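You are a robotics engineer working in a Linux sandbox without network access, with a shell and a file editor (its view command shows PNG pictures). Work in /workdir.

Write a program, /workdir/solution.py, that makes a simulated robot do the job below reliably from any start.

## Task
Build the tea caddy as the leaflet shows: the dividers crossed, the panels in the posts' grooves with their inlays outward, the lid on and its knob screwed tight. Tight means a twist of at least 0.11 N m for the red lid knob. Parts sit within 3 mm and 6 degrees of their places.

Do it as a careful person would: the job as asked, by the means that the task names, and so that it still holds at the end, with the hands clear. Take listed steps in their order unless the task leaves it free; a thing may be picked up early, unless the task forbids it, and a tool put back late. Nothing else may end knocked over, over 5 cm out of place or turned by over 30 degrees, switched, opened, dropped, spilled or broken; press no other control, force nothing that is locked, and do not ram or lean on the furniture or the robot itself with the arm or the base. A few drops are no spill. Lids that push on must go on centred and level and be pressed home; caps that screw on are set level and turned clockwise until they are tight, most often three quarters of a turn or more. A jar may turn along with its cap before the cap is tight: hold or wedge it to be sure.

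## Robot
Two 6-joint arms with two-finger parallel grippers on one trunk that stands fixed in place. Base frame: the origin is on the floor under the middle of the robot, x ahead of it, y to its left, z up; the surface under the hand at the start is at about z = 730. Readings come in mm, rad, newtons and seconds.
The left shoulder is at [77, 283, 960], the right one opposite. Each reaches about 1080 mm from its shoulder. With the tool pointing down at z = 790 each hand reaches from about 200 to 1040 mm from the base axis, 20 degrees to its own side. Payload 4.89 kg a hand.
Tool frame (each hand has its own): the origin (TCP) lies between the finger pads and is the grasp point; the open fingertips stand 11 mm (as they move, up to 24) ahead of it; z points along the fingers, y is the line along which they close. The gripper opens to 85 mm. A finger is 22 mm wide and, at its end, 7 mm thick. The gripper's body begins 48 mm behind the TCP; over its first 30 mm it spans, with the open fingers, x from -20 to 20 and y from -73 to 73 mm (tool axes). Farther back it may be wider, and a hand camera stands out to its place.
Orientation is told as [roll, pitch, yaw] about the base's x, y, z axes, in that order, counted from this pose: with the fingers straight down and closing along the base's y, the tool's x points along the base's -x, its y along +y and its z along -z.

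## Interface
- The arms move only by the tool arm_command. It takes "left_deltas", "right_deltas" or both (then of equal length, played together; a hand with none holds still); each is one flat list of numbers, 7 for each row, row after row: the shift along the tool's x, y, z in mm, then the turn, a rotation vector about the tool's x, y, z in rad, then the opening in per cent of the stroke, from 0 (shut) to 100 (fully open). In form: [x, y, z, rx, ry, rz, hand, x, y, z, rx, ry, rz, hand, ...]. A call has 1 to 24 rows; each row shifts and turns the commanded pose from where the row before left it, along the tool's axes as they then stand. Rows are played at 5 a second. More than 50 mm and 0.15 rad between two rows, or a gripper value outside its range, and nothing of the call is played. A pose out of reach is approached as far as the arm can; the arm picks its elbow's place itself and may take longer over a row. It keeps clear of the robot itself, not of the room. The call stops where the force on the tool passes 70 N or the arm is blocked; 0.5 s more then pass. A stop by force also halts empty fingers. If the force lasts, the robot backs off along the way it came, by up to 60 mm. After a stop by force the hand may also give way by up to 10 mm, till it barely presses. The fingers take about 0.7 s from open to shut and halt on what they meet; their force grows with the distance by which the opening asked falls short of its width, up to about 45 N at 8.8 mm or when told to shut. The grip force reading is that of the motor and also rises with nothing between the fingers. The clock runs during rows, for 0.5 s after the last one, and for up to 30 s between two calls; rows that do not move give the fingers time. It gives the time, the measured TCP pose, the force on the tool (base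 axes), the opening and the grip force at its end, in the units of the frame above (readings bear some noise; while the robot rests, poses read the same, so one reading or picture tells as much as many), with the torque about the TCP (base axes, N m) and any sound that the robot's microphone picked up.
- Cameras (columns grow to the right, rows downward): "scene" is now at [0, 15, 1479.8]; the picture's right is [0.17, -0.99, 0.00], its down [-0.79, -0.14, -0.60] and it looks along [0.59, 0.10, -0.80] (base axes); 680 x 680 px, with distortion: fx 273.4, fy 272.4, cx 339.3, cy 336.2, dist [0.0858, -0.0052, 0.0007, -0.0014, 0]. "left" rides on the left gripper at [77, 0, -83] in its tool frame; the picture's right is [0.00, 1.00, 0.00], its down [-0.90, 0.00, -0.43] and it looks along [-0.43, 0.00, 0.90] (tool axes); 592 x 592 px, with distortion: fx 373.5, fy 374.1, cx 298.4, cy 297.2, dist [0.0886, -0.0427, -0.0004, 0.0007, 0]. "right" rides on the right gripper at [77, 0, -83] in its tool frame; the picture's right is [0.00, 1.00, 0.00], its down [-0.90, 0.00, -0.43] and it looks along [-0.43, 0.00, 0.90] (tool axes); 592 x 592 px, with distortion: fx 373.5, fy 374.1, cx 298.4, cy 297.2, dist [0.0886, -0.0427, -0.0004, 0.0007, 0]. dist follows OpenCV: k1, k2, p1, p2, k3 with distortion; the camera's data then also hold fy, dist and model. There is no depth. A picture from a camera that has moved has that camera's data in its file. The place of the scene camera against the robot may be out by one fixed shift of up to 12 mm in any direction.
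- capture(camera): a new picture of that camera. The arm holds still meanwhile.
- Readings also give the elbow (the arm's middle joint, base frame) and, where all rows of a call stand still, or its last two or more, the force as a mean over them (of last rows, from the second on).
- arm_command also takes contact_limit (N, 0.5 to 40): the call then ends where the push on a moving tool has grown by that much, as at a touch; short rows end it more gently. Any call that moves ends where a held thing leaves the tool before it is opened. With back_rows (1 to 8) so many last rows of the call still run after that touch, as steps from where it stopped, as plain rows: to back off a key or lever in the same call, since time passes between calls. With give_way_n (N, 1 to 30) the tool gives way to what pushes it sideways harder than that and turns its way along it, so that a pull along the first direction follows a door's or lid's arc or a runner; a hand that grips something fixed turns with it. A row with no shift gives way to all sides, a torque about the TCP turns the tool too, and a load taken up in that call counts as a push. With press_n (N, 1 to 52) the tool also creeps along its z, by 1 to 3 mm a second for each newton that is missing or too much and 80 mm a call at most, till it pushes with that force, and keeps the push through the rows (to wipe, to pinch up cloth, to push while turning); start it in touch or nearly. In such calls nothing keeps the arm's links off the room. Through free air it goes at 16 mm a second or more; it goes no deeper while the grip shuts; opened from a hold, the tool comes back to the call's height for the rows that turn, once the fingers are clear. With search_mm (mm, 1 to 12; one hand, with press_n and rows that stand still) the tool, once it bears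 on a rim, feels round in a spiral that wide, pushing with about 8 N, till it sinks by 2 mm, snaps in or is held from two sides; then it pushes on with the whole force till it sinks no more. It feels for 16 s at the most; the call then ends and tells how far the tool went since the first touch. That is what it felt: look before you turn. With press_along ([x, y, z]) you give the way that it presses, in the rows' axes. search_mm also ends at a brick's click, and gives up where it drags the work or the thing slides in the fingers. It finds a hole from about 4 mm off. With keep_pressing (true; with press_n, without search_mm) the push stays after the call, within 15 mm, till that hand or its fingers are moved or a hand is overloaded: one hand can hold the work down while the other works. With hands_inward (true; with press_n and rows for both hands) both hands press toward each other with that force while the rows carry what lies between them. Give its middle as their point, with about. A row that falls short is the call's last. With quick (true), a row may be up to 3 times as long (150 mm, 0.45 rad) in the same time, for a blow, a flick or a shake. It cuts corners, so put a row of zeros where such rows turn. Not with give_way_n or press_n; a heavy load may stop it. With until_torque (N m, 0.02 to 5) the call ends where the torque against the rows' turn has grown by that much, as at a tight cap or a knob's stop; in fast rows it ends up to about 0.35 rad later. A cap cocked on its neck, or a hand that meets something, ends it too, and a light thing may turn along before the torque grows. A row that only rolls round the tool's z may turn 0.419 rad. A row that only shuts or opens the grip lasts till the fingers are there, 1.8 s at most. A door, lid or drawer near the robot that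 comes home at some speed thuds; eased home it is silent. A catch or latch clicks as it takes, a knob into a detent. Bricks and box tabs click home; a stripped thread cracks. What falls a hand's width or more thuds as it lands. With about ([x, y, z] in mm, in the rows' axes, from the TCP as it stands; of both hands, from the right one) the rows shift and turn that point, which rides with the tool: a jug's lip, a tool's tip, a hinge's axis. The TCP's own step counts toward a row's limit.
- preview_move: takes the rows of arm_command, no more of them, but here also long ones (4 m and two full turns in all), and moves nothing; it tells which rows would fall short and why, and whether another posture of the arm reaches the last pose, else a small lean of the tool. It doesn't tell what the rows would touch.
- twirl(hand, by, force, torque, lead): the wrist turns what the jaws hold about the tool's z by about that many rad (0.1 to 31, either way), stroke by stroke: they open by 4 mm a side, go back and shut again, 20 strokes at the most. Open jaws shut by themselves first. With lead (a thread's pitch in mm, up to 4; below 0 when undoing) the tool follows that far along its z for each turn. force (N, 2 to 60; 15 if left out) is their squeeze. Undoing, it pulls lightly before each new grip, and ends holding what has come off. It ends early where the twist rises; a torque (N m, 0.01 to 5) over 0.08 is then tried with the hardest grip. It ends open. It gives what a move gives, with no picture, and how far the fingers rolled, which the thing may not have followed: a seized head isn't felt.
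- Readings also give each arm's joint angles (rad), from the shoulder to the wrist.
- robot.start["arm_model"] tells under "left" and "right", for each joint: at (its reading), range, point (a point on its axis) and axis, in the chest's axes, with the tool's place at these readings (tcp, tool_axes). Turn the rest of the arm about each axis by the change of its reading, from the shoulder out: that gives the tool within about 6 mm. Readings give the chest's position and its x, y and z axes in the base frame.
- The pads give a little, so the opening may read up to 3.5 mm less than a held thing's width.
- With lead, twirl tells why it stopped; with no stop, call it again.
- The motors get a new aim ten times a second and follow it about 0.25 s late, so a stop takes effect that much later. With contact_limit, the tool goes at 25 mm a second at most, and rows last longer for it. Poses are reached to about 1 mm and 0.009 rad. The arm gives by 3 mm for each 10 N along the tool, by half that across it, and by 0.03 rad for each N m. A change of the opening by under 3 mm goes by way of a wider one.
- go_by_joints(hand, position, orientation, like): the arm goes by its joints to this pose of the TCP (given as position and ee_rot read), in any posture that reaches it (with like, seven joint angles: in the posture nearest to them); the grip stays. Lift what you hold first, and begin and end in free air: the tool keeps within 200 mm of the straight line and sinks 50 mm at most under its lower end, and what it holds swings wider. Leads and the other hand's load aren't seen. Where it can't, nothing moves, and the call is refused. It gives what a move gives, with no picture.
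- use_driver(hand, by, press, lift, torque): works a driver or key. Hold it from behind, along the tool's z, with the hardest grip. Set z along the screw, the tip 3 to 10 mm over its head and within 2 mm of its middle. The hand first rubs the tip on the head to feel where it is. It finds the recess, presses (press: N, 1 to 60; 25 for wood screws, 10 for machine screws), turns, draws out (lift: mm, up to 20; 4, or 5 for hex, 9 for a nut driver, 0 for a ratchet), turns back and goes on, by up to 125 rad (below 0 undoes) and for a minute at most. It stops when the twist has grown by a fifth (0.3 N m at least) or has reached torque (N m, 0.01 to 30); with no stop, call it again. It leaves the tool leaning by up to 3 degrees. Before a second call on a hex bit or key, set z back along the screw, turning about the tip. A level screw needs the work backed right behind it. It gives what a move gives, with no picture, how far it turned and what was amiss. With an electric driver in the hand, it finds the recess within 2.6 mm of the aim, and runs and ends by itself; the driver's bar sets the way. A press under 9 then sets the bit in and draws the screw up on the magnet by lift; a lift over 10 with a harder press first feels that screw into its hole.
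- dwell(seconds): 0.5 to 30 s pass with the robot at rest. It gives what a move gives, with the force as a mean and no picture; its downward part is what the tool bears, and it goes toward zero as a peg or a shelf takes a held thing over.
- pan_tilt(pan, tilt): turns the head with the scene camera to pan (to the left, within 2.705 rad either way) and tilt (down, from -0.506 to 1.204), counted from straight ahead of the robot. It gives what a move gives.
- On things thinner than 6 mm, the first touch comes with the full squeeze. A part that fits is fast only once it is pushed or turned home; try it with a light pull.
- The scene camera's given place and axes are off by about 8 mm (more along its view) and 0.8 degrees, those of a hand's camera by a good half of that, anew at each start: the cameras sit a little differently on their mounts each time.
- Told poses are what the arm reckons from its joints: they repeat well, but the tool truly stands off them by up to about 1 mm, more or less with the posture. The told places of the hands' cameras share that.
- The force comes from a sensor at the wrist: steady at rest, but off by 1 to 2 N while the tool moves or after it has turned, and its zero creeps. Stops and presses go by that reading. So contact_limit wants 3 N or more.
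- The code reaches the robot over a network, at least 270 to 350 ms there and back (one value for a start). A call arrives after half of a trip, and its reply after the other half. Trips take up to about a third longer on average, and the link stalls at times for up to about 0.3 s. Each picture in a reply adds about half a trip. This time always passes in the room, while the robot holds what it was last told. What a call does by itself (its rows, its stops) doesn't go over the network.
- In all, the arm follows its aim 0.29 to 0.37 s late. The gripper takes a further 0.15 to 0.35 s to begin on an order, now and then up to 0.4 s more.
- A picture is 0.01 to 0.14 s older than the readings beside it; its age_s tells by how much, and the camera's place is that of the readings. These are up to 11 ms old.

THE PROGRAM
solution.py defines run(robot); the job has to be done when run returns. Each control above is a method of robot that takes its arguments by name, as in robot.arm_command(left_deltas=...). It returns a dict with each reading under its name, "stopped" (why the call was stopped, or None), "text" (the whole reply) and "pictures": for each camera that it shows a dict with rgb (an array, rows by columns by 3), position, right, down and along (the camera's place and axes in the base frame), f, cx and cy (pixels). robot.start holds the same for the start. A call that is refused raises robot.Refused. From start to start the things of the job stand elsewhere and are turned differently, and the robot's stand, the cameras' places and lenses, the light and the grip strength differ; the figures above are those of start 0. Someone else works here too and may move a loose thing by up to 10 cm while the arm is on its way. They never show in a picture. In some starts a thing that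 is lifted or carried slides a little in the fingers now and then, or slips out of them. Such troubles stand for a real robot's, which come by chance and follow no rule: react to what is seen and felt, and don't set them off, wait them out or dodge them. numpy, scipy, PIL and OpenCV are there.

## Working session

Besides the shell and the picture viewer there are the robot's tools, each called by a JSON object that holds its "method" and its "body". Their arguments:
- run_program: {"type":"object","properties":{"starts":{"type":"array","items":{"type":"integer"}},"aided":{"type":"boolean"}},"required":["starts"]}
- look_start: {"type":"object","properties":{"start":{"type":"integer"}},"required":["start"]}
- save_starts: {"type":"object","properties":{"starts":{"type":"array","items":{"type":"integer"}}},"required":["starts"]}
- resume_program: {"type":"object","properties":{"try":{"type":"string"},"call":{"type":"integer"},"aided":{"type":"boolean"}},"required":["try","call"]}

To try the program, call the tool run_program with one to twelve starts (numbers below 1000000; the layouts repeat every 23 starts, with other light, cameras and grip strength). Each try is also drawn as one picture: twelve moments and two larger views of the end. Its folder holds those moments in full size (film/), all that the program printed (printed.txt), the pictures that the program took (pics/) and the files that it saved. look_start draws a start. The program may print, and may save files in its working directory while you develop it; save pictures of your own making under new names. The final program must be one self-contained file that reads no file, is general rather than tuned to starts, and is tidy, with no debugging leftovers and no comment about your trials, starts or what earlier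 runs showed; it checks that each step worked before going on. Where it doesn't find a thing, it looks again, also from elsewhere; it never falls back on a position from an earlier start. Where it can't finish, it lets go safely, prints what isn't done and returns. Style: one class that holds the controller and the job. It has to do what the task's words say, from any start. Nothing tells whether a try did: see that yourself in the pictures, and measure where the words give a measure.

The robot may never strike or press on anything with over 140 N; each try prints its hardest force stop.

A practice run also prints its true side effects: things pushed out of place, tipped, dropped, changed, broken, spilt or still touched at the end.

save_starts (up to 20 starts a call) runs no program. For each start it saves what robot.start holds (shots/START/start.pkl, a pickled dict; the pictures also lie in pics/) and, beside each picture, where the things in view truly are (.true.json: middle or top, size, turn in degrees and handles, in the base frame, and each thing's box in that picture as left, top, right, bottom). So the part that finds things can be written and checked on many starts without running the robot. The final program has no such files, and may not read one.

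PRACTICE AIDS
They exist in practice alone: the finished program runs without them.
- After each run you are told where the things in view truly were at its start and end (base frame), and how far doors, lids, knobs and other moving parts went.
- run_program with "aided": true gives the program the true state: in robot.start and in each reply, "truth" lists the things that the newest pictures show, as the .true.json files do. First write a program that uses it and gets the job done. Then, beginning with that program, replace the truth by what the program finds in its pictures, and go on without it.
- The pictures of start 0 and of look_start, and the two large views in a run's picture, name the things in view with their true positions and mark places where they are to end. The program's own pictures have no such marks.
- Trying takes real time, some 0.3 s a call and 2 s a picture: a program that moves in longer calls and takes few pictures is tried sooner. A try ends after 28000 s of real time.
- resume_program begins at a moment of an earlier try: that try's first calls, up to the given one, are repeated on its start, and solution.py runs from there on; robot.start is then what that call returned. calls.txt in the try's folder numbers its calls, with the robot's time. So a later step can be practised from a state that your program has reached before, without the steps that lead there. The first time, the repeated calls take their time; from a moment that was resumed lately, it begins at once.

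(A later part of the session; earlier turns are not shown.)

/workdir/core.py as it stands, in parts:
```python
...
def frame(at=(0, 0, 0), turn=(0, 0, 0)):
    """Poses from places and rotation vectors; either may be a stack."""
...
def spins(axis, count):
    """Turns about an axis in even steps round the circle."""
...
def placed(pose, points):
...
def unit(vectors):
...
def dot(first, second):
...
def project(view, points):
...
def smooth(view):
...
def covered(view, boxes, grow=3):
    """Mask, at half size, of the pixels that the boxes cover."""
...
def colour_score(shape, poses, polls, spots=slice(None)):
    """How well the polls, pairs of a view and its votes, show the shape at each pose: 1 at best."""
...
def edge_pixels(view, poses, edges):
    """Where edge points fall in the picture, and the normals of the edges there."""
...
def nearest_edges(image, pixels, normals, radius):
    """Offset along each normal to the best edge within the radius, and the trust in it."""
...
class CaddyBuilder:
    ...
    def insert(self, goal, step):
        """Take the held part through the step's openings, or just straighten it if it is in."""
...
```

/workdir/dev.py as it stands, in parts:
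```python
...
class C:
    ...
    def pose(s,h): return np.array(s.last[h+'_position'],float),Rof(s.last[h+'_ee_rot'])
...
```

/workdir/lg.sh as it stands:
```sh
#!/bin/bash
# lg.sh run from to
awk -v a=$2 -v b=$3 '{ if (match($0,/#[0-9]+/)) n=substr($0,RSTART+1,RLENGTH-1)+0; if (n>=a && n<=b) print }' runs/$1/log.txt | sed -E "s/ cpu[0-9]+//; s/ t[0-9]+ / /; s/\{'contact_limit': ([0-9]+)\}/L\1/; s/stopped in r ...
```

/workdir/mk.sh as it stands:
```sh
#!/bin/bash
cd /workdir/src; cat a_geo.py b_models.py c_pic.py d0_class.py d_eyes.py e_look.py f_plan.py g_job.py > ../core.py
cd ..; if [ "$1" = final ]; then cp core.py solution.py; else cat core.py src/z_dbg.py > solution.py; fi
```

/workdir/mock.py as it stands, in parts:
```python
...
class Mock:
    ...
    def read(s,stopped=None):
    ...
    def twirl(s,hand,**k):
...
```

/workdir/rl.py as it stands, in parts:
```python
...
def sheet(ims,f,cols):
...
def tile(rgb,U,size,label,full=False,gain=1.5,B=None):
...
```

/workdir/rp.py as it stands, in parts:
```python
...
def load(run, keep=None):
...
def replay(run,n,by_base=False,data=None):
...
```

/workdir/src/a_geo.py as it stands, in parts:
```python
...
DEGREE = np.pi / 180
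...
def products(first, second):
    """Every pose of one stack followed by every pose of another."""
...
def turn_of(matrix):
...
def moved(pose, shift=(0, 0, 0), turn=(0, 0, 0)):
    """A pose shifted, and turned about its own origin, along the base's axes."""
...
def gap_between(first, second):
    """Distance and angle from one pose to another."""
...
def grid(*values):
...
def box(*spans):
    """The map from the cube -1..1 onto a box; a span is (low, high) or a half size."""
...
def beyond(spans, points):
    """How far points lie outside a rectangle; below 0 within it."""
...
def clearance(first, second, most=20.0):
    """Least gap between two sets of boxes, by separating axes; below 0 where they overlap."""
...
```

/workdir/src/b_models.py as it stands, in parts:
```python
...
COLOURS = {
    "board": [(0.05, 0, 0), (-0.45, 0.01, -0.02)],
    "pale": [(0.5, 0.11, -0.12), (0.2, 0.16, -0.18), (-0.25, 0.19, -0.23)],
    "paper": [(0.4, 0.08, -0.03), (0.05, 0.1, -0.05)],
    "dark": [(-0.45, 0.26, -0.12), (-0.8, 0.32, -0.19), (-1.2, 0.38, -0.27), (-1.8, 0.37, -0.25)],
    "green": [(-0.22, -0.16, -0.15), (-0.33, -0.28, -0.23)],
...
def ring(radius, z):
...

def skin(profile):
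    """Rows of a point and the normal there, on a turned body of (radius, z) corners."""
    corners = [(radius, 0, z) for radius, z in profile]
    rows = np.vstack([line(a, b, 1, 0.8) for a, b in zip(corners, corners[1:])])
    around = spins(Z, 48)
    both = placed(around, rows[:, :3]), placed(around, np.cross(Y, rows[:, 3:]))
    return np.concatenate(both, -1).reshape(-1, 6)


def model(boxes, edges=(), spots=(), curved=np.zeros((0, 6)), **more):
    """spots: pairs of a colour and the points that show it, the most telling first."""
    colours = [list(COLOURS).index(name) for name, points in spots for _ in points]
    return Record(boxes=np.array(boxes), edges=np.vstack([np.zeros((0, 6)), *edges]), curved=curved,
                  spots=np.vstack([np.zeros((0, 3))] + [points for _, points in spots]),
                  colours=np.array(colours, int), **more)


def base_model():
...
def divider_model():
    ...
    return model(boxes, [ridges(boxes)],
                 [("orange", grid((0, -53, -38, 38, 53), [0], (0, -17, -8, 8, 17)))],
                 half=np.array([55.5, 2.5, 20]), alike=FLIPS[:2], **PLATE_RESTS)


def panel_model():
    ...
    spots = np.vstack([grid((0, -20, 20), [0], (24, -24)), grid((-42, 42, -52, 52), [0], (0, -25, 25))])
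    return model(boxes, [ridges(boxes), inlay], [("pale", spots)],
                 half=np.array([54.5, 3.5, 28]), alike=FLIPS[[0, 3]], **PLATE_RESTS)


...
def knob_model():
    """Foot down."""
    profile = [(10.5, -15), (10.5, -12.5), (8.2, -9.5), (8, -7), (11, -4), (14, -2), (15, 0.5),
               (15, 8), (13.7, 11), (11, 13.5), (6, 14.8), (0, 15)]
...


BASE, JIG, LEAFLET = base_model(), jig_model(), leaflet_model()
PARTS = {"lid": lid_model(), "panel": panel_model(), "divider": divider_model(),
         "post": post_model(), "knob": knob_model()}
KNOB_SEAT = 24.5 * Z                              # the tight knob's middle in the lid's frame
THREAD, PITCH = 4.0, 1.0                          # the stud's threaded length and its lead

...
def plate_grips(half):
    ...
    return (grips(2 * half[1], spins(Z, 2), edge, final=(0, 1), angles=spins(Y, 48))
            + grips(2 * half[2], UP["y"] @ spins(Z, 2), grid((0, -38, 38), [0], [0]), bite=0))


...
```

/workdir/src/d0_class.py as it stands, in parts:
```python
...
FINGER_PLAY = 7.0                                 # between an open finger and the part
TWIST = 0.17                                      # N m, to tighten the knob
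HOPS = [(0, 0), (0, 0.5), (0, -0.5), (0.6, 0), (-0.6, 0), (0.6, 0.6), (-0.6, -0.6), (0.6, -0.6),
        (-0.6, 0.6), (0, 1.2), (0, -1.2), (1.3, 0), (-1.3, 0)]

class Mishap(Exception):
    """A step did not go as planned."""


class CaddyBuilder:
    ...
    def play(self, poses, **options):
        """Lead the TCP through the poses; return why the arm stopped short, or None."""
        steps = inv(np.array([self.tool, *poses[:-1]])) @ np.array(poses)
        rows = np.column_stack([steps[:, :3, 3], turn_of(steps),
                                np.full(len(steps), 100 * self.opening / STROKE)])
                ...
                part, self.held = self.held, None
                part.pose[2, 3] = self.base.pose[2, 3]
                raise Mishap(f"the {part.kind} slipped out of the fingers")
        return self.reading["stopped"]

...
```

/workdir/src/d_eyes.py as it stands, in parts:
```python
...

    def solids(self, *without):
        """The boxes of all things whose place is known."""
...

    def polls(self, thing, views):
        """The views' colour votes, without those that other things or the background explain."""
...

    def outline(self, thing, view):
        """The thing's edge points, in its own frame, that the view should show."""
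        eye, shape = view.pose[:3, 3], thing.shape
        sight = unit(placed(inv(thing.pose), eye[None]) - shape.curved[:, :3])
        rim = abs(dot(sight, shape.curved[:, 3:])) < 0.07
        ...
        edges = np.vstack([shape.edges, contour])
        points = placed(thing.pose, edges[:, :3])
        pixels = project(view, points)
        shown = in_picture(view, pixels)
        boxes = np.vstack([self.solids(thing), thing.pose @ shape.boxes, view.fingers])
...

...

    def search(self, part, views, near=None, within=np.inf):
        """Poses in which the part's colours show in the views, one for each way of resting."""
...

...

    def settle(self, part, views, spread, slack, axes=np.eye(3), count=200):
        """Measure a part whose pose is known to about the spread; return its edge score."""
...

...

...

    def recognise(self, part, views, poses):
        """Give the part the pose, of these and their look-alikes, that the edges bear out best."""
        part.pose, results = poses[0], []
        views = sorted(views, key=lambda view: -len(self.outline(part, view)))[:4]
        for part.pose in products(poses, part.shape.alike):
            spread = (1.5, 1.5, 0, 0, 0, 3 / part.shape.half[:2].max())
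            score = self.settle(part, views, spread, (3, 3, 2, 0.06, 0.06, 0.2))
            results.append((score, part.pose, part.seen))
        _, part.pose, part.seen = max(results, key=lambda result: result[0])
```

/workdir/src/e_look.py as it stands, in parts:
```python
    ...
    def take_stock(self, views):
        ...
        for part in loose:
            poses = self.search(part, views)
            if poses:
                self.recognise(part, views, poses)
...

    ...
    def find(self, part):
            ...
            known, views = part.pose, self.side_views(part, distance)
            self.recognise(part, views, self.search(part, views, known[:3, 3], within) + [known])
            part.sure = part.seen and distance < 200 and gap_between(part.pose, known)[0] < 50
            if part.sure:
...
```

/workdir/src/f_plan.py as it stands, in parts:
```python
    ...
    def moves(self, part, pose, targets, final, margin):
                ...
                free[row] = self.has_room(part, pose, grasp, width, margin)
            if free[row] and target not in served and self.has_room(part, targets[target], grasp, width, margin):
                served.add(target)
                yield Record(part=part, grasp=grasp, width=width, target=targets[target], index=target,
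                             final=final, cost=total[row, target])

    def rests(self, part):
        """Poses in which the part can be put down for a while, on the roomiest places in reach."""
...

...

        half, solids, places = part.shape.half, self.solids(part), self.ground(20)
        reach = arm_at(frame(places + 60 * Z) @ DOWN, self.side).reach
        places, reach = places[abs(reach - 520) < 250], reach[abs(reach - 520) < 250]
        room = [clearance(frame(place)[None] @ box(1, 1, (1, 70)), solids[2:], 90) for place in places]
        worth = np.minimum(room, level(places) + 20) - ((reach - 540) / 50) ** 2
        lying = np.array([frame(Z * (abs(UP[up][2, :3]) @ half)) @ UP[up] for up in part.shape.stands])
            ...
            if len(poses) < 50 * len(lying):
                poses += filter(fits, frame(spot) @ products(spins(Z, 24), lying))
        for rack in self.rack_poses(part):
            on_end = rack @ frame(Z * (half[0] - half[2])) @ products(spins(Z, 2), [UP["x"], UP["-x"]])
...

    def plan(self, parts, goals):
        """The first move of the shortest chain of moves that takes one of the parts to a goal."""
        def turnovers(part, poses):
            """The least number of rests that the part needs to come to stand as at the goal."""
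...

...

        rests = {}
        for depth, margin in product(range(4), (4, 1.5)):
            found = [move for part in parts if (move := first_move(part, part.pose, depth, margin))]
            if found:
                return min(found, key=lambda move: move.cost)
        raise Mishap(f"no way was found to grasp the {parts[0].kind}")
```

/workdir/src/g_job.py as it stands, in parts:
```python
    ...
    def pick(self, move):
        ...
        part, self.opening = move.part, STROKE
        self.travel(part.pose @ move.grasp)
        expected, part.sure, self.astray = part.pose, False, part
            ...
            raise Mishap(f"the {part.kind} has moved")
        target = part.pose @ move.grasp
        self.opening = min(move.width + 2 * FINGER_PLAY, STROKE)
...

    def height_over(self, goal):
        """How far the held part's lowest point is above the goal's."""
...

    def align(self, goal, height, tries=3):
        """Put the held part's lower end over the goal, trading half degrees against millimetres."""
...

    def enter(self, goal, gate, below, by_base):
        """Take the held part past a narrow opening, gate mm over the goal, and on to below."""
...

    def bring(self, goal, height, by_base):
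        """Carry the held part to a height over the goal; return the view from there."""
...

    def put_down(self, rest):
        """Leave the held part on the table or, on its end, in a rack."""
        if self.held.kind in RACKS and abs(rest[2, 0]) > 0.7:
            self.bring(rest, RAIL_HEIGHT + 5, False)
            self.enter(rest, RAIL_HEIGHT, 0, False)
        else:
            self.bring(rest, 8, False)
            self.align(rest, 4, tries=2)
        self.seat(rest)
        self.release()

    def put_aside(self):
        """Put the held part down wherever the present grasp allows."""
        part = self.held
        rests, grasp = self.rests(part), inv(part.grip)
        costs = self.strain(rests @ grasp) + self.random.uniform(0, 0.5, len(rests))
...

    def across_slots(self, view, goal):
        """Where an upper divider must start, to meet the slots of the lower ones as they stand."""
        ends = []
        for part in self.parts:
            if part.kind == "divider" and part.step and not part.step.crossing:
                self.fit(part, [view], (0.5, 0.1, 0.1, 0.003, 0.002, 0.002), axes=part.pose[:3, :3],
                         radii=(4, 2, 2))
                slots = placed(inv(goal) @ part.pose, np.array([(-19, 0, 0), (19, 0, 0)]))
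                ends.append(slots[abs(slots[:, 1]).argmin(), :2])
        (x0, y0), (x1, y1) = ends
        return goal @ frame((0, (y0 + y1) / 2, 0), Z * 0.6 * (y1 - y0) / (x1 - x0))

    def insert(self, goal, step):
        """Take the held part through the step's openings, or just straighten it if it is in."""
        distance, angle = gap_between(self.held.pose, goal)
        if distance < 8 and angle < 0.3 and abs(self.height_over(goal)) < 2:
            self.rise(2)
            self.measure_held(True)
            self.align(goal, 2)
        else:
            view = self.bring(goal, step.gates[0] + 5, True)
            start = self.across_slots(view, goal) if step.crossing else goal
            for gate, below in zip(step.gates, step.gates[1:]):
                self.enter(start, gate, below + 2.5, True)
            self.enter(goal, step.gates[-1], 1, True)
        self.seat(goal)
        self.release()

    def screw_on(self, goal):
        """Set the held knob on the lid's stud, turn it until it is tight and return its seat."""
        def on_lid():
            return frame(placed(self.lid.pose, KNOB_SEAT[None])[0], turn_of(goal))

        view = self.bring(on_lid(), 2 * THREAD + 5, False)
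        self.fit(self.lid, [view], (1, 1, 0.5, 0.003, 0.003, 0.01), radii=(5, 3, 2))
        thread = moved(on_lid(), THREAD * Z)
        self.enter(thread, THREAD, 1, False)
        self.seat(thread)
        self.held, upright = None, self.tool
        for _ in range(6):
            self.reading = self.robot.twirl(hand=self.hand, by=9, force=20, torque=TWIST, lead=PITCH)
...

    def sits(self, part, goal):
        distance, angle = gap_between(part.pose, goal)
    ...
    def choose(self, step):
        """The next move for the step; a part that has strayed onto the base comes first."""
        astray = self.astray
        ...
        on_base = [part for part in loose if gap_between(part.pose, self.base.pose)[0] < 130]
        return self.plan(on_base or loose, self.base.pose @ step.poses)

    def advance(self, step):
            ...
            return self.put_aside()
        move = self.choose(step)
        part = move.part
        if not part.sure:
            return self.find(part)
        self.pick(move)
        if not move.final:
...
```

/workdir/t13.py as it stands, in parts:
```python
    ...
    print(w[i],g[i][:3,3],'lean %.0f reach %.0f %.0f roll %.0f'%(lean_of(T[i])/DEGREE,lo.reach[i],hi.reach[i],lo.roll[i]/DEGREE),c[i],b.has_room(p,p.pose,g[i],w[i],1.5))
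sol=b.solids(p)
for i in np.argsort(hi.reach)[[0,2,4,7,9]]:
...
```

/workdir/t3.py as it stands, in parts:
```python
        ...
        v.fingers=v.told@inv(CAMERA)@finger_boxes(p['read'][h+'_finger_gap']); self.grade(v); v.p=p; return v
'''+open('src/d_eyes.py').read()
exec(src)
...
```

View /workdir/m1.png

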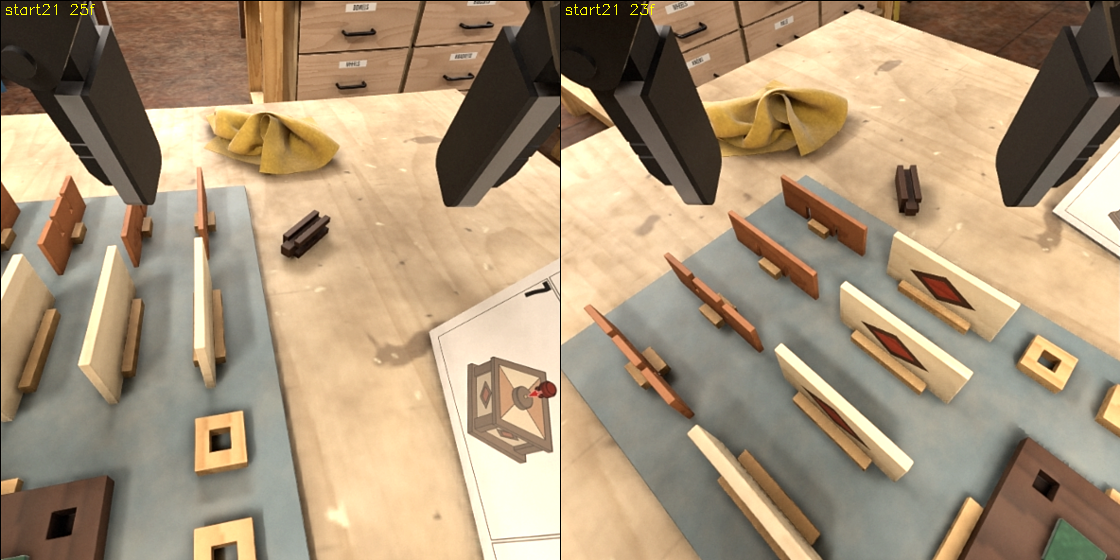

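```bash
cd /workdir; python3 rl.py 400 3 012_start0:475,478,486,496,511 012_start4:375; ./lg.sh 012_start4 365 400 150 | grep -E "knob|lid|twirl|play" | head -20
```

```text
 #365 track lid [0.16 -0.23 0.17] [-0.12 -0.04 0.06] seen True n 302 q 0.34 TRUTH d [0.5 -0.2 0.9] yaw 45.0 tilt 0
 #368 play 8 L4 F [0.4, 0.4, -1.7] gap 43.7 held [-0.57 0.83 1.2] [-0.45 -0.18 0.21]
 #369 play 6 L5 F [-0.3, -0.3, 0.7] TOUCH4 held [-0.25 0.6 0.5] [-0.31 -0.26 0.21]
 #373 track lid [0.19 -0.47 -0.7] [-0.28 0.03 0.19] seen True n 391 q 0.40 TRUTH d [1. -0.9 -0.] yaw 45.0 tilt 0
#373 == the knob
 #377 recognise knob 4 [426.13 -1.06 -11.07] [-0.79 2.37 140.2] up [-0.02 0.03 1.] seen True TRUTH d [0.4 -0.3 -0.1] yaw -164.0 tilt 0
 #377 pick knob [426.13 -1.06 -11.07] [-0.79 2.37 140.2] final w 30.0 tcp [-0. 0. 19.] lean 2>0 roll 3>-7 reach 545>621
 #379 track knob [0.84 -0.1 0.07] [0. -0. -0.02] seen True n 37 q 0.46 TRUTH d [1.2 -0.3 -0.1] yaw -164.0 tilt 0
 #381 play 21 L7 F [1.1, -0.3, 0.7] gap 43.7 tool [-1.03 0.97 0.47] [0. 0.11 0.]
 #385 track knob [-2.05 2. 3.71] [0.55 0.53 0.] seen True SHIFT n 52 q 0.33 TRUTH d [-2.3 -0.2 3.5] yaw -138.0 tilt 3
 #387 play 4 L7 F [0.1, 0.0, 0.1] gap 29.1 held [-0.78 0.06 12.25] [0.47 -0.56 -0.07]
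 #388 track knob [0. 0.02 -0.04] [-0.21 -0.2 -0.] seen True n 52 q 0.34 TRUTH d [-2.5 -0.1 3.8] yaw -138.0 tilt 3
 #391 play 7 L4 F [-0.2, 0.2, 1.0] TOUCH4 held [-0.88 1.01 12.39] [0.35 -0.51 -0.02]
 #393 track knob [0.01 0.02 -0.05] [-0.24 -0.23 0.] seen True n 51 q 0.33 TRUTH d [-2.2 -0.1 3.6] yaw -138.0 tilt 3
 #397 play 6 L4 F [0.4, 0.1, 1.4] TOUCH3 held [-0.25 1.17 12.01] [0.53 -0.25 -0.14]
```

View /workdir/m1.png

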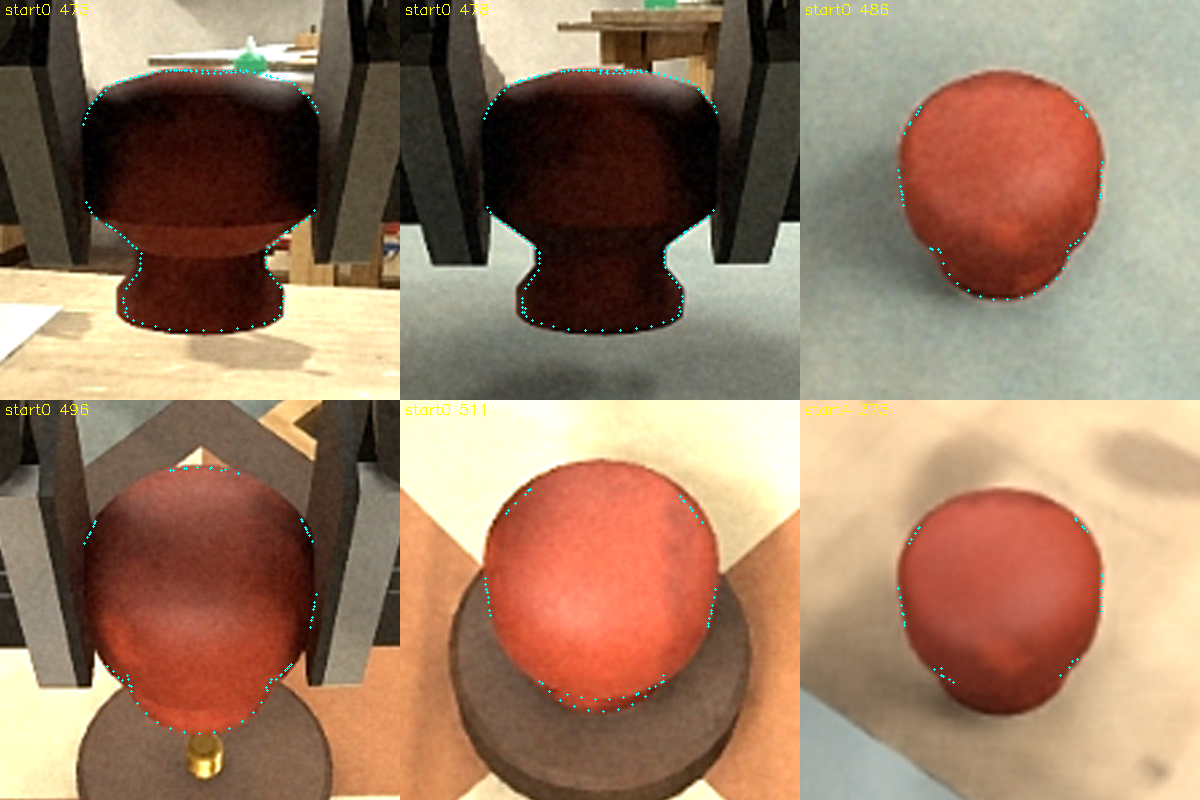

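```bash
cd /workdir; python3 - <<'EOF'
import re
p='src/b_models.py'; s=open(p).read()
old=s[s.index('def skin(profile):'):s.index('def model(')]
new='''def skin(profile):
    """Where a turned body of (radius, z) corners may show its outline.

    Rows of a point, the direction of the outline there and the normals on its two sides.
    """
    corners = np.insert(np.array(profile, float), 1, 0, axis=1)
    normals, rows = np.cross(Y, unit(np.diff(corners, axis=0))), []
    for corner, below, above in zip(corners[1:], normals, normals[1:]):
        rows.append([corner, Y, below, above])
    for start, end, normal in zip(corners, corners[1:], normals):
        sides = placed(spins(Z, 144)[[1, -1]], normal[None])[:, 0]
        rows += [[row[:3], row[3:], *sides] for row in line(start, end, 1, 1.3)]
    return placed(spins(Z, 72), np.reshape(rows, (-1, 3))).reshape(-1, 12)


'''
s=s.replace(old,new).replace('curved=np.zeros((0, 6))','curved=np.zeros((0, 12))')
open(p,'w').write(s)
p='src/d_eyes.py'; s=open(p).read()
old=s[s.index('        sight = unit(placed(inv(thing.pose), eye[None])'):s.index('        points = placed(thing.pose, edges[:, :3])\n        pixels = project(view, points)\n        shown')]
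new='''        sight = placed(inv(thing.pose), eye[None]) - shape.curved[:, :3]
        rim = dot(sight, shape.curved[:, 6:9]) * dot(sight, shape.curved[:, 9:]) < 0
        edges = np.vstack([shape.edges, shape.curved[rim, :6]])
'''
s=s.replace(old,new); open(p,'w').write(s)
EOF
./mk.sh; cat > t14.py <<'EOF'
from rp import *
from core import *
from scipy.optimize import least_squares
sets=[('012_start0',(475,478,486,488,496,511)),('012_start4',(375,377,385))]
obs=[]
for run,ns in sets:
    C,St=load(run,set(ns))
    for n in ns:
        b,v=replay(run,n,False,(C,St)); k=b.knob
        t=[t for t in b.truth if 'knob' in t['name']][0]
        if not b.held: k.pose=frame(t['centre'],(0,0,0))
        obs.append((b,v,k)); v.votes=None
prof=np.array([(0,-15),(11.2,-15),(11.2,-12),(8,-8.5),(8,-6.5),(15,-1),(15,8),(12.5,12.5),(7,14.7),(0,15)],float)
def setp(prof):
    sh=PARTS['knob']; sh.curved=skin(prof); sh.edges=np.zeros((0,6))
    sh.boxes=np.array(drum(14.8,(0,7.5))+drum(12.3,(-2.5,12))+drum(7.8,(-14.8,14.3))+drum(10.8,(-14.8,-12.3)))
free=[(1,0),(2,0),(2,1),(3,0),(3,1),(4,0),(4,1),(5,0),(5,1),(6,0),(6,1),(7,0),(7,1),(8,0),(8,1)]
for it in range(6):
    setp(prof); J=[];R=[];W=[]
    for o,(b,v,k) in enumerate(obs):
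        b.fit(k,[v],(3,3,3 if b.held else .5,.03,.03,.03) if b.held else (3,3,.5,.001,.001,.001),radii=(6,4,3) if it==0 else (3,2))
        e=b.outline(k,v); px,nr=edge_pixels(v,k.pose,e); off,tr=nearest_edges(smooth(v),px,nr,3)
        full=PARTS['knob'].curved; idx=[np.argmin(norm(full[:,:6]-x,axis=1)) for x in e]
        r=np.hypot(e[:,0],e[:,1]); rz=np.c_[r,e[:,2]]
        # weights of the two neighbouring corners
        A=np.zeros((len(e),len(prof)))
        for i,q in enumerate(rz):
            d=prof[1:]-prof[:-1]; t=np.clip(dot(q-prof[:-1],d)/dot(d,d),0,1); j=np.argmin(norm(prof[:-1]+t[:,None]*d-q,axis=1)); A[i,j]=1-t[j]; A[i,j+1]=t[j]
        rad=unit(e[:,:3]*(1,1,0)); g=[dot(project(v,placed(k.pose,e[:,:3]+.1*d))-px,nr)/.1 for d in (rad,Z)]
        j=np.zeros((len(e),len(free)+3*len(obs)))
        for c,(i,a) in enumerate(free): j[:,c]=A[:,i]*g[a]
        for a in range(3): j[:,len(free)+3*o+a]=dot(project(v,placed(k.pose,e[:,:3])+.1*np.eye(3)[a])-px,nr)/.1
        J.append(j);R.append(off);W.append(tr/(1+(off/1.)**2)**2)
    J,R,W=np.vstack(J),np.hstack(R),np.hstack(W)
    x=np.linalg.solve((J.T*W)@J+np.eye(J.shape[1])*3,(J.T*W)@R)
    for c,(i,a) in enumerate(free): prof[i,a]+=x[c]
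    print(it,np.sqrt((W*R*R).sum()/W.sum()),W.mean())
print(prof.round(1).tolist())
ims=[]
for b,v,k in obs:
    t=[t for t in b.truth if 'knob' in t['name']][0]; print(v.n,k.pose[:3,3]-t['centre'],b.fit(k,[v]),len(b.outline(k,v)))
    ims.append(tile(v.image,project(v,placed(k.pose,b.outline(k,v)[:,:3])),400,str(v.n),gain=2))
sheet([ims[i] for i in (0,1,2,4,5,8)],'m1.png',3)
EOF
OMP_NUM_THREADS=1 python3 t14.py
```

```text
0 0.3346128623430534 0.7147411463508705
1 0.24824999505860526 0.8042401779639858
2 0.21310083787412373 0.8328431936301673
3 0.20600179470079608 0.8371235174753455
4 0.1980951803572639 0.842961398439717
5 0.20026144580380104 0.8433492740942687
[[0.0, -15.0], [11.1, -15.0], [11.0, -12.3], [8.5, -8.9], [8.6, -6.0], [15.0, -0.9], [15.0, 9.0], [12.1, 12.9], [6.0, 14.8], [0.0, 15.0]]
475 [ 1.11 -0.15  0.7 ] 55.08232 104
478 [0.12 0.02 0.39] 59.33014 106
486 [ 0.58 -0.61  0.32] 33.98801 83
488 [ 0.87 -0.25  0.26] 33.949093 83
496 [0.76 0.15 0.63] 31.791168 93
511 [ 0.78 -0.34  0.19] 47.04336 107
375 [ 0.61 -0.35  0.24] 36.190384 84
377 [ 0.82 -0.4   0.01] 32.34303 78
385 [ 0.22 -0.76  0.68] 33.233124 96
```

View /workdir/m1.png

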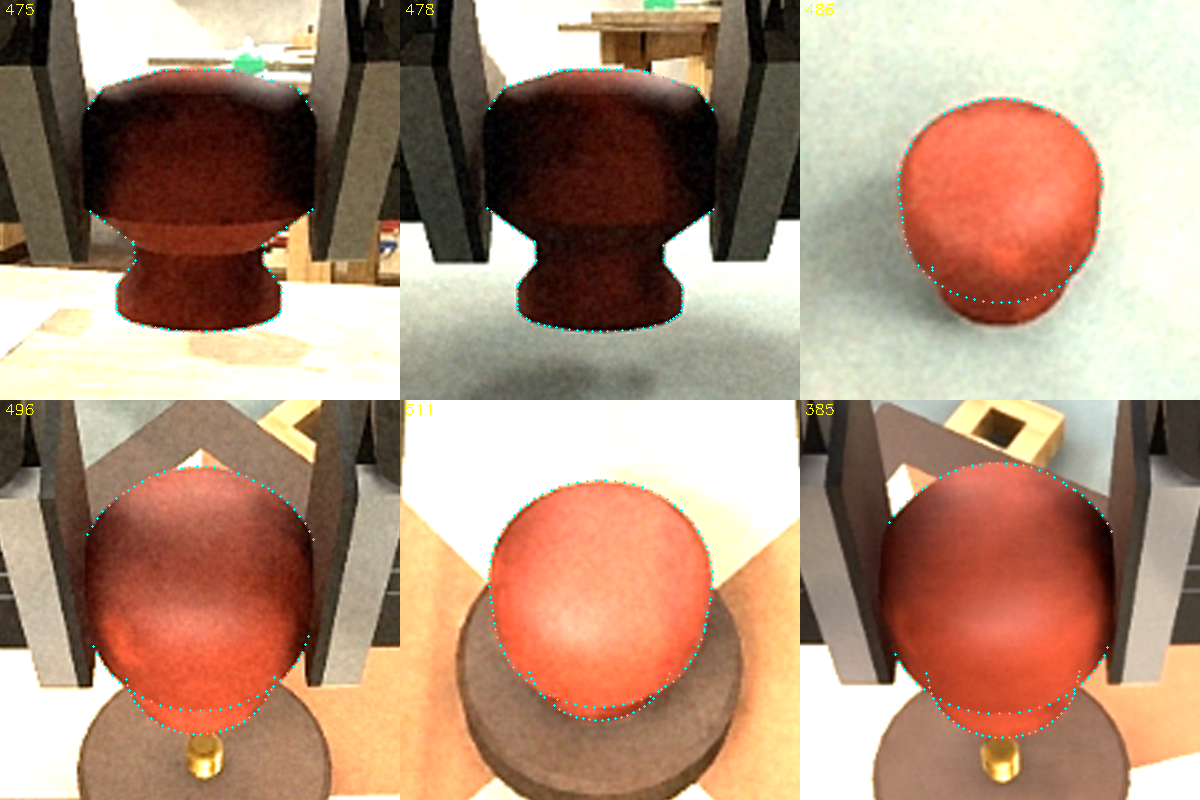

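```bash
cd /workdir; for s in 0 4 7 10 21; do echo -n "$s: "; awk '/==/{if(nm!="")printf "%s:%d(%d) ", nm, t, n-n0; nm=substr($NF,1,4); t=0; match($0,/#[0-9]+/); n0=substr($0,RSTART+1,RLENGTH-1)} {if (match($0,/#[0-9]+/)) n=substr($0,RSTART+1,RLENGTH-1)} /contact_limit.: 4/&&/stopped in row/{t++} END{printf "%s:%d\n", nm, t}' runs/012_start$s/log.txt; done; for s in 0 4 7 10 21; do ./lg.sh 012_start$s 0 900 | grep " check" | awk '{gsub(/[\[\]]/,""); printf "%.1f/%.1f ", sqrt($3^2+$4^2+$5^2), sqrt($6^2+$7^2+$8^2)} END{print ""}'; done; python3 - <<'EOF'
import numpy as np
r=np.random.default_rng(0); N=20000
for a,e in ((0,1),(.15,.7),(.2,.65),(.25,.6),(.3,.5)):
    k=np.arange(20); H=a*k[:,None]**e*np.c_[np.cos(2.4*k),np.sin(2.4*k)]; out=[]
    for sb in (.2,.35,.6):
        E=r.normal(size=(N,1,2))*sb+r.normal(size=(N,20,2))*.28+H; ok=(abs(E)<.33).all(-1); out+=['%.3f/%.1f'%(1-ok.any(1).mean(),(ok.argmax(1)[ok.any(1)]+1).mean())]
    print(a,e,out)
EOF
```

```text
0: divi:0(18) divi:0(18) divi:13(111) divi:0(46) post:0(23) post:0(24) post:0(23) post:0(44) pane:0(20) pane:0(21) pane:0(21) pane:0(19) lid:0(22) knob:0(75) lid:0
4: divi:0(18) divi:0(20) divi:0(43) divi:0(42) post:0(24) post:0(28) post:0(24) post:0(17) pane:0(23) pane:0(22) pane:0(19) pane:0(39) lid:0(23) knob:13
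7: divi:0(40) divi:0(41) divi:0(44) divi:1(55) post:0(22) post:1(30) post:0(24) post:0(24) pane:0(21) pane:0(19) pane:0(21) pane:0(21) lid:0(22) knob:13
10: divi:0(20) divi:0(20) divi:1(48) divi:0(52) post:0(23) post:0(23) post:1(50) post:0(44) pane:0(20) pane:0(22) pane:0(21) pane:0(41) lid:0(23) knob:13
21: divi:0(19) divi:1(19) divi:0(24) divi:2(48) post:0(24) post:0(22) post:0(41) post:0
0.4/0.2 0.1/0.2 0.2/0.3 0.4/0.2 0.2/0.3 0.4/0.2 0.3/0.3 0.3/0.3 0.4/0.5 0.3/0.4 0.5/0.3 1.0/0.9 0.3/0.2 0.6/0.1 0.8/13.8 0.5/0.5 
0.4/0.4 0.3/0.2 0.4/0.4 0.2/0.3 0.2/0.2 0.4/0.2 0.1/0.2 0.5/0.4 0.3/0.5 0.7/0.2 0.5/0.4 0.2/0.2 0.9/0.3 
0.4/0.2 0.7/0.2 0.1/0.3 0.2/0.2 0.3/0.2 0.2/0.3 0.4/0.4 0.4/0.2 1.2/0.9 0.3/0.3 0.5/0.4 0.7/0.3 0.6/0.2 
0.4/0.2 0.6/0.2 0.3/0.1 0.3/0.3 0.1/0.3 0.2/0.6 0.1/0.3 0.4/0.3 0.2/0.3 0.5/0.9 0.6/1.1 0.2/0.3 0.9/0.7 
0.3/0.2 0.4/0.2 0.7/0.5 0.4/0.2 0.5/0.1 0.2/0.3 0.2/0.5 
0 1 ['0.002/2.5', '0.088/3.9', '0.405/5.2']
0.15 0.7 ['0.031/2.5', '0.067/4.0', '0.204/6.6']
0.2 0.65 ['0.065/2.4', '0.104/3.8', '0.215/6.3']
0.25 0.6 ['0.109/2.3', '0.144/3.5', '0.237/6.0']
0.3 0.5 ['0.116/2.4', '0.141/3.7', '0.217/6.3']
```

```bash
cd /workdir; cp -r src src_v2; python3 - <<'EOF'
def edit(p, pairs):
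    p='src/'+p; s=open(p).read()
    for a,b in pairs:
        if isinstance(a,tuple):
            i=s.index(a[0]); j=s.index(a[1],i) if a[1] else len(s); s=s[:i]+b+s[j:]
        else:
            assert s.count(a)==1,(p,a,s.count(a)); s=s.replace(a,b)
    open(p,'w').write(s)
open('ed.py','w').write('''def edit(p, pairs):
    p='/workdir/src/'+p; s=open(p).read()
    for a,b in pairs:
        if isinstance(a,tuple):
            i=s.index(a[0]); j=s.index(a[1],i) if a[1] else len(s); s=s[:i]+b+s[j:]
        else:
            assert s.count(a)==1,(p,a,s.count(a)); s=s.replace(a,b)
    open(p,'w').write(s)
''')
edit('b_models.py',[
(('    profile = [(10.5, -15)','BASE, JIG, LEAFLET ='),'''    profile = [(0, -14.9), (11, -14.9), (11, -12.3), (8.5, -9), (8.5, -6), (15, -1), (15, 9), (12, 13),
               (6, 14.8), (0, 15)]
    spots = np.vstack([[(0, 0, 3), (0, 0, 13)], ring(12.5, 4)[::5, :3], ring(7, -13)[::5, :3]])
    boxes = drum(15, (-1, 9)) + drum(12, (-3.3, 13)) + drum(8.5, (-15, 14)) + drum(11, (-15, -12.3))
    return model(boxes, [ring(3.3, -15)], [("red", spots)], skin(profile),
                 half=np.array([15, 15, 15]), alike=FLIPS[:1], rests=("z", "-z", "x"), stands=("z", "x"))


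'''),
('KNOB_SEAT = 24.5 * Z   ','KNOB_SEAT = 26.0 * Z   '),
("# the stud's threaded length and its lead","# how far the knob screws down, and its lead"),
('''    """spots: pairs of a colour and the points that show it, the most telling first."""
    colours = [list(COLOURS).index(name) for name, points in spots for _ in points]
''','''    """spots: pairs of a colour and the points that show it, the most telling first.

    hues: further colours that the thing may seem to have.
    """
    colours = [list(COLOURS).index(name) for name, points in spots for _ in points]
    hues = np.isin(list(COLOURS), [*hues, *dict(spots)])
'''),
('curved=np.zeros((0, 12)), **more','curved=np.zeros((0, 12)), hues=(), **more'),
('colours=np.array(colours, int), **more','colours=np.array(colours, int), hues=hues, **more'),
('(0, -17, -8, 8, 17)))],\n','(0, -17, -8, 8, 17)))], hues=("dark",),\n'),
('[("pale", spots)],\n','[("pale", spots)], hues=("dark", "red", "orange"),\n'),
('grid((0, -38, 38), [0], [0]), bite=0)','grid((0, -25, 25, -48, 48), [0], [0]), bite=0)'),
])
edit('d0_class.py',[
(('HOPS = [','\n\nclass Mishap'),'''HOPS = [0.12 * k ** 0.75 * np.array([np.cos(2.4 * k), np.sin(2.4 * k)]) for k in range(22)]   # a spiral
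'''),
('''        steps = inv(np.array([self.tool, *poses[:-1]])) @ np.array(poses)
''','''        start = self.tool
        steps = inv(np.array([start, *poses[:-1]])) @ np.array(poses)
'''),
('''                part.pose[2, 3] = self.base.pose[2, 3]
''','''                part.pose = frame([*start[:2, 3], self.base.pose[2, 3]], turn_of(part.pose))
'''),
])
edit('d_eyes.py',[
(('    def polls(','    def outline('),'''    def polls(self, thing, views, on_top):
        """The views' colour votes, without those that other things or the background explain.

        If the thing may lie on top of the base or of a part, these explain only their own colours.
        """
        table, board, *fittings = self.base.pose @ JIG.boxes
        cells = frame(grid(np.linspace(-0.875, 0.875, 8), np.linspace(-0.75, 0.75, 4), [1]))
        tiles, pale, polls = cells @ box(0.125, 0.25, 0.001), list(COLOURS).index("pale"), []
        for view in views:
            votes = view.votes * ~covered(view, np.vstack([fittings, view.fingers]))
            for other in self.others(thing):
                mask = covered(view, other.pose @ other.shape.boxes)
                free = ~other.shape.hues & (on_top and other is not self.leaflet)
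                votes[:, mask] = np.maximum(votes[:, mask], 0) * free[:, None]
            votes[(votes > 0) & ~covered(view, table @ tiles, 1)] = 0
            votes[pale][(votes[pale] > 0) & ~covered(view, board @ tiles, 1)] = 0
            polls.append((view, votes))
        return polls

'''),
(('    def solids(','    def polls('),'''    def others(self, *without):
        """The things on the table whose place is known."""
        return [thing for thing in (self.base, self.leaflet, *self.parts)
                if thing.pose is not None and not any(thing is other for other in without)]

    def solids(self, *without):
        """The boxes of the table, the board, the board's fittings and the things, in this order."""
        return np.vstack([self.base.pose @ JIG.boxes]
                         + [thing.pose @ thing.shape.boxes for thing in self.others(*without)])

'''),
(('    def search(','    def settle('),'''    def search(self, part, views, near=None, within=np.inf, askew=False):
        """Poses in which the part's colours show in the views, one for each way of resting.

        An askew part may be propped up by other things, or lie on them.
        """
        def score(poses, spots=slice(None)):
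            return colour_score(part.shape, poses, polls, spots)

        polls, ground, found = self.polls(part, views, askew), self.ground(6), []
        if near is not None:
            ground = ground[norm(ground[:, :2] - near[:2], axis=1) < within]
        if askew:
            ground = np.vstack([ground + height * Z for height in range(4, 80, 10)])
        spread = (4, 4, 5, 0.3, 0.3, 0.15) if askew else (3, 3, 0, 0, 0, 0.12)
        for rest in part.shape.rests if len(ground) else ():
            places = frame(ground + Z * (abs(UP[rest][2, :3]) @ part.shape.half))
            likely = places[np.argsort(-score(places @ UP[rest], slice(1)))[:300 + 600 * askew]]
            tries = np.vstack([products(likely, spins(Z, 24) @ UP[rest]), self.rack_poses(part)])
            found.append(self.climb(score, tries[score(tries).argmax()], spread, count=250 + 750 * askew))
        found.sort(key=lambda pair: -pair[1])
        return [pose for pose, quality in found if quality > max(0.4, found[0][1] - 0.2)
                and gap_between(pose, found[0][0])[0] < 40]

'''),
(('    def recognise(',None),'''    def recognise(self, part, views, poses):
        """Give the part the pose, of these and their look-alikes, that the edges bear out best."""
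        part.pose, results, solids = poses[0], [], self.solids(part, self.leaflet)
        views = sorted(views, key=lambda view: -len(self.outline(part, view)))[:4]
        for part.pose in products(poses, part.shape.alike):
            askew, swing = abs(part.pose[2, :3]).max() < np.cos(2 * DEGREE), 3 / part.shape.half.max()
            spread = (2, 2, 2, 0.1, 0.1, swing) if askew else (1.5, 1.5, 0, 0, 0, 3 / part.shape.half[0])
            score = self.settle(part, views, spread, (3, 3, 2, 0.06, 0.06, 0.2), count=200 + 600 * askew)
            seen = part.seen and clearance(part.pose @ part.shape.boxes, solids) > -3
            results.append((seen, score, part.pose))
        part.seen, _, part.pose = max(results, key=lambda result: result[:2])
'''),
])
edit('e_look.py',[
('''            poses = self.search(part, views)
''','''            poses = self.search(part, views) or self.search(part, views, self.base.pose[:3, 3], 300, True)
'''),
('''            self.recognise(part, views, self.search(part, views, known[:3, 3], within) + [known])
''','''            poses = self.search(part, views, known[:3, 3], within)
            if part is self.astray:
                poses += self.search(part, views, known[:3, 3], within, askew=True)
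            self.recognise(part, views, poses + [known])
'''),
])
edit('f_plan.py',[
('''            if free[row] and target not in served and self.has_room(part, targets[target], grasp, width, margin):
                served.add(target)
                yield Record(part=part, grasp=grasp, width=width, target=targets[target], index=target,
                             final=final, cost=total[row, target])
''','''            if (free[row] and target not in served
                    and self.has_room(part, targets[target], grasp, width, margin)):
                served.add(target)
                yield Record(part=part, grasp=grasp, reach=inv(part.pose) @ pose @ grasp, width=width,
                             target=targets[target], final=final, cost=total[row, target])
'''),
(('    def rests(','        reach = arm_at(frame(places'),'''    def level_room(self, points):
        """How far the points are from the board's edge, or from the outskirts of the table."""
        local = placed(inv(self.base.pose), points)
        return np.minimum(abs(beyond(BOARD, local)), -beyond(TABLE, local) - 50)

    def lies_free(self, bulk, solids, margin):
        """Whether a box is on level ground, and this far from everything."""
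        return (self.level_room(placed(bulk, grid(*[np.linspace(-1, 1, 9)] * 3))).min() > 10
                and clearance(bulk[None], solids[2:], margin + 1) > margin)

    def rests(self, part):
        """Poses in which the part can be put down for a while, on the roomiest places in reach."""
        half, solids, places = part.shape.half, self.solids(part), self.ground(20)
'''),
('level(places) + 20','self.level_room(places) + 20'),
('''                poses += filter(fits, frame(spot) @ products(spins(Z, 24), lying))
''','''                poses += [pose for pose in frame(spot) @ products(spins(Z, 24), lying)
                          if self.lies_free(pose @ box(*half), solids, 12)]
'''),
('''        """The first move of the shortest chain of moves that takes one of the parts to a goal."""
''','''        """The first move of the shortest chain that takes one of the parts to a goal, or None.

        As a last resort the fingers come askew, and turn the part a little as they shut.
        """
'''),
(('        rests = {}\n',None),'''        rests = {}
        for depth, margin, skew in (*product(range(4), (4, 1.5), [0]), *product((1, 2), [1.5], SKEWS)):
            found = [move for part in parts
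                     if (move := first_move(part, moved(part.pose, turn=skew * Z), depth, margin))]
            if found:
                return min(found, key=lambda move: move.cost)
        return None

    def plan_drag(self, part):
        """The TCP's poses on a straight way along which a fingertip can slide the part clear."""
        solids, bulk = self.solids(part), part.pose @ box(*part.shape.half)
        top = part.pose[:3, 3] + Z * np.min(part.shape.half / (abs(part.pose[2, :3]) + 1e-9))
        tools = frame(top) @ spins(Z, 12) @ DOWN @ frame(-fingertip(0) * Z)
        tools = tools[np.argsort(self.strain(tools))]
        hand, ways = np.vstack([finger_boxes(0), HAND_BOXES]), self.base.pose @ spins(Z, 24)
        for margin, length, way in product((30, 15), range(30, 200, 20), ways[:, :3, 0]):
            shifts = np.outer(np.arange(0, length + 1, 5), way)
            if (not self.lies_free(moved(bulk, shifts[-1] - 3 * Z), solids, margin)
                    or clearance(moved(bulk, shifts[2::2] + 2 * Z), solids) < -1):
                continue
            for tool in tools:
                path = moved(tool, shifts)
                if np.isfinite(self.strain(path)).all() and clearance(products(path[::2], hand), solids) > 1:
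                    return path
        raise Mishap(f"no way was found to grasp the {part.kind}")
'''),
])
edit('d0_class.py',[('TWIST = 0.17 ','SKEWS = (0.22, -0.22)                             # rad, by which shutting fingers may turn a part\nTWIST = 0.17 ')])
edit('g_job.py',[
('self.travel(part.pose @ move.grasp)','self.travel(part.pose @ move.reach)'),
('target = part.pose @ move.grasp','target = part.pose @ move.reach'),
('''    def height_over(''','''    def drag(self, part):
        """Slide a part that cannot be grasped where it lies onto free ground."""
        path, self.opening = self.plan_drag(part), 0.0
        part.sure, self.astray = False, part
        self.travel(path[0])
        depth = round(self.tool[2, 3] - path[0, 2, 3])
        if not self.lower([5] * (depth // 5 - 2) + [2] * 10, 4):
            raise Mishap(f"the fingertips missed the {part.kind}")
        shifts = path[:, :3, 3] - path[0, :3, 3]
        self.play(moved(self.tool, shifts), press_n=5)
        part.pose = moved(part.pose, shifts[-1])
        self.get_clear()

    def height_over('''),
('def align(self, goal, height, tries=3)','def align(self, goal, height, tries=4)'),
(('    def enter(','    def bring('),'''    def enter(self, aim, gate, below, view, by_base=True):
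        """Take the held part past a narrow opening, gate mm over its goal, and on to below.

        aim gives that goal from the newest view, which is also returned.
        """
        for hop in HOPS:
            goal = aim(view)
            self.align(moved(goal, goal[:3, :2] @ hop), gate + 2.5)
            if not self.sink(goal, below, 5) or self.height_over(goal) < gate - 2.5:
                return view
            self.rise(3)
            view = self.measure_held(by_base)
        raise Mishap(f"the {self.held.kind} does not go in")

'''),
(('    def put_down(','    def put_aside('),'''    def put_down(self, rest):
        """Leave the held part on the table or, on its end, in a rack."""
        part = self.held
        if part.kind in RACKS and abs(rest[2, 0]) > 0.7:
            self.enter(lambda _: rest, RAIL_HEIGHT, 0, self.bring(rest, RAIL_HEIGHT + 5, False), False)
            self.seat(rest)
        else:
            self.travel(rest @ inv(part.grip))
            depth = round(self.height_over(rest))
            if not self.lower([5] * (depth // 5 - 2) + [2] * 12, 7) or self.height_over(rest) > 20:
                raise Mishap(f"the {part.kind} does not come to rest")
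        self.release()
        part.pose = rest

'''),
(('    def across_slots(','    def sits('),'''    def across_slots(self, view, goal):
        """Where an upper divider must start, to meet the slots of the lower ones as they stand."""
        ends = []
        for part in self.parts:
            if part.kind == "divider" and part.step and not part.step.crossing:
                part.pose = part.goal
                self.fit(part, [view], (0.7, 0.3, 0.1, 0.015, 0.002, 0.004), axes=part.pose[:3, :3],
                         radii=(4, 2, 2))
                slots = placed(inv(goal) @ part.pose, np.array([(-19, 0, 0), (19, 0, 0)]))
                ends.append(slots[abs(slots[:, 1]).argmin(), :2])
        (x0, y0), (x1, y1) = ends
        return goal @ frame(((x0 + x1) / 2, (y0 + y1) / 2, 0), Z * 0.6 * (y1 - y0) / (x1 - x0))

    def insert(self, goal, step):
        """Take the held part through the step's openings, or just straighten it if it is in."""
        distance, angle = gap_between(self.held.pose, goal)
        if distance < 8 and angle < 0.3 and abs(self.height_over(goal)) < 2:
            self.rise(2)
            self.measure_held(True)
            self.align(goal, 2)
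        else:
            view = self.bring(goal, step.gates[0] + 5, True)
            for gate, below in zip(step.gates, step.gates[1:]):
                view = self.enter(lambda view: self.across_slots(view, goal), gate, below + 2.5, view)
            self.enter(lambda _: goal, step.gates[-1], 1, view)
        self.seat(goal)
        self.release()

    def knob_seat(self, turn):
        return frame(placed(self.lid.pose, KNOB_SEAT[None])[0], turn_of(turn))

    def start_thread(self, goal):
        """Set the held knob on the stud; it has taken once the lid hangs from it."""
        lid = self.lid
        view = self.bring(self.knob_seat(goal), THREAD + 9, False)
        for hop in HOPS[::2]:
            self.fit(lid, [view], (1, 1, 0.5, 0.003, 0.003, 0.01), radii=(5, 3, 2))
            thread, resting = moved(self.knob_seat(goal), THREAD * Z), lid.pose
            self.align(moved(thread, [*1.5 * hop, 0]), 5)
            self.sink(thread, -4, 5)
            self.rise(4)
            view = self.look()
            self.settle(lid, [view], (1, 1, 2.5, 0.02, 0.02, 0.02), (1, 1, 2, 0.03, 0.03, 0.03), count=600)
            hangs, lid.pose = lid.pose[2, 3] > resting[2, 3] + 1.7, resting
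            if hangs:
                return self.lower([1] * 9, 5)
            view = self.measure_held(False)
        raise Mishap("the knob does not take on its stud")

    def screw_on(self, goal):
        """Set the held knob on the lid's stud, turn it until it is tight and return its seat."""
        self.start_thread(goal)
        self.held, upright = None, self.tool
        for _ in range(6):
            self.reading = self.robot.twirl(hand=self.hand, by=9, force=20, torque=TWIST, lead=PITCH)
            self.opening = self.gap
            if "torque" in (self.reading["stopped"] or ""):
                self.get_clear()
                return self.knob_seat(goal)
            shift = np.round(upright[:3, 3] - self.tool[:3, 3]) * (1, 1, 0)
            self.glide([moved(self.tool, shift, np.cross(self.tool[:3, 2], upright[:3, 2]))])
        raise Mishap("the knob does not get tight")

'''),
('''        """The next move for the step; a part that has strayed onto the base comes first."""''','''        """The parts that may serve for the step; one that has strayed onto the base comes first."""'''),
('''        return self.plan(on_base or loose, self.base.pose @ step.poses)
''','''        return on_base or loose
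'''),
('''        move = self.choose(step)
        part = move.part
        if not part.sure:
            return self.find(part)
''','''        parts = self.choose(step)
        move = self.plan(parts, self.base.pose @ step.poses)
        part = move.part if move else parts[0]
        if not part.sure:
            return self.find(part)
        if not move:
            return self.drag(part)
'''),
])
EOF
./mk.sh; cat t7.py; sed -i 's/^sol=b.solids(p)/mv=b.plan([p],b.base.pose@STEPS[7].poses); t=p.pose@mv.reach; print(mv.reach[:3,3],lean_of(t)\/DEGREE,arm_at(t,1).roll\/DEGREE,arm_at(t,1).reach,rel(mv.target,b.base.pose)); sys.exit()\nsol=b.solids(p)/' t13.py; time OMP_NUM_THREADS=1 python3 t13.py | tail -1
```

```text
import sys
from mock import *
S._LOG[0]=sys.stdout
def setup(n):
    m=Mock(n); k=CaddyBuilder(m); k.base.pose=m.B; k.leaflet.pose=m.Lf; k.side=1 if m.B[1,3]>0 else -1
    for kind in PARTS:
        for p,q in zip([p for p in k.parts if p.kind==kind],[q for q in m.parts if q.kind==kind]): p.pose=q.pose
    return m,k
if __name__=='__main__':
  for n in (4,0,11):
    m,k=setup(n); p=[p for p in k.parts if p.kind=='divider'][3]
    g,w,c=k.holds(p,p.pose,False); T=p.pose@g; lo=arm_at(T,k.side); hi=arm_at(moved(T,100*Z),k.side)
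    print(n,m.B[:3,3])
    for i in np.argsort(hi.reach+1000*(w>10)+1000*(lean_of(T)>.6))[:14]:
        print(g[i][:3,3],'lean %.0f reach %.0f %.0f roll %.0f cost %.1f'%(lean_of(T[i])/DEGREE,lo.reach[i],hi.reach[i],lo.roll[i]/DEGREE,c[i]),k.has_room(p,p.pose,g[i],w[i],4),k.has_room(p,p.pose,g[i],w[i],1.5))
[ 16.22  -4.05 -18.26] 29.791094333545047 165.0699542178352 796.9608312948943 [340. -42.  -5.] [ 80.19 -61.51  80.19]
real	0m0.898s
user	0m0.739s
sys	0m0.097s
```

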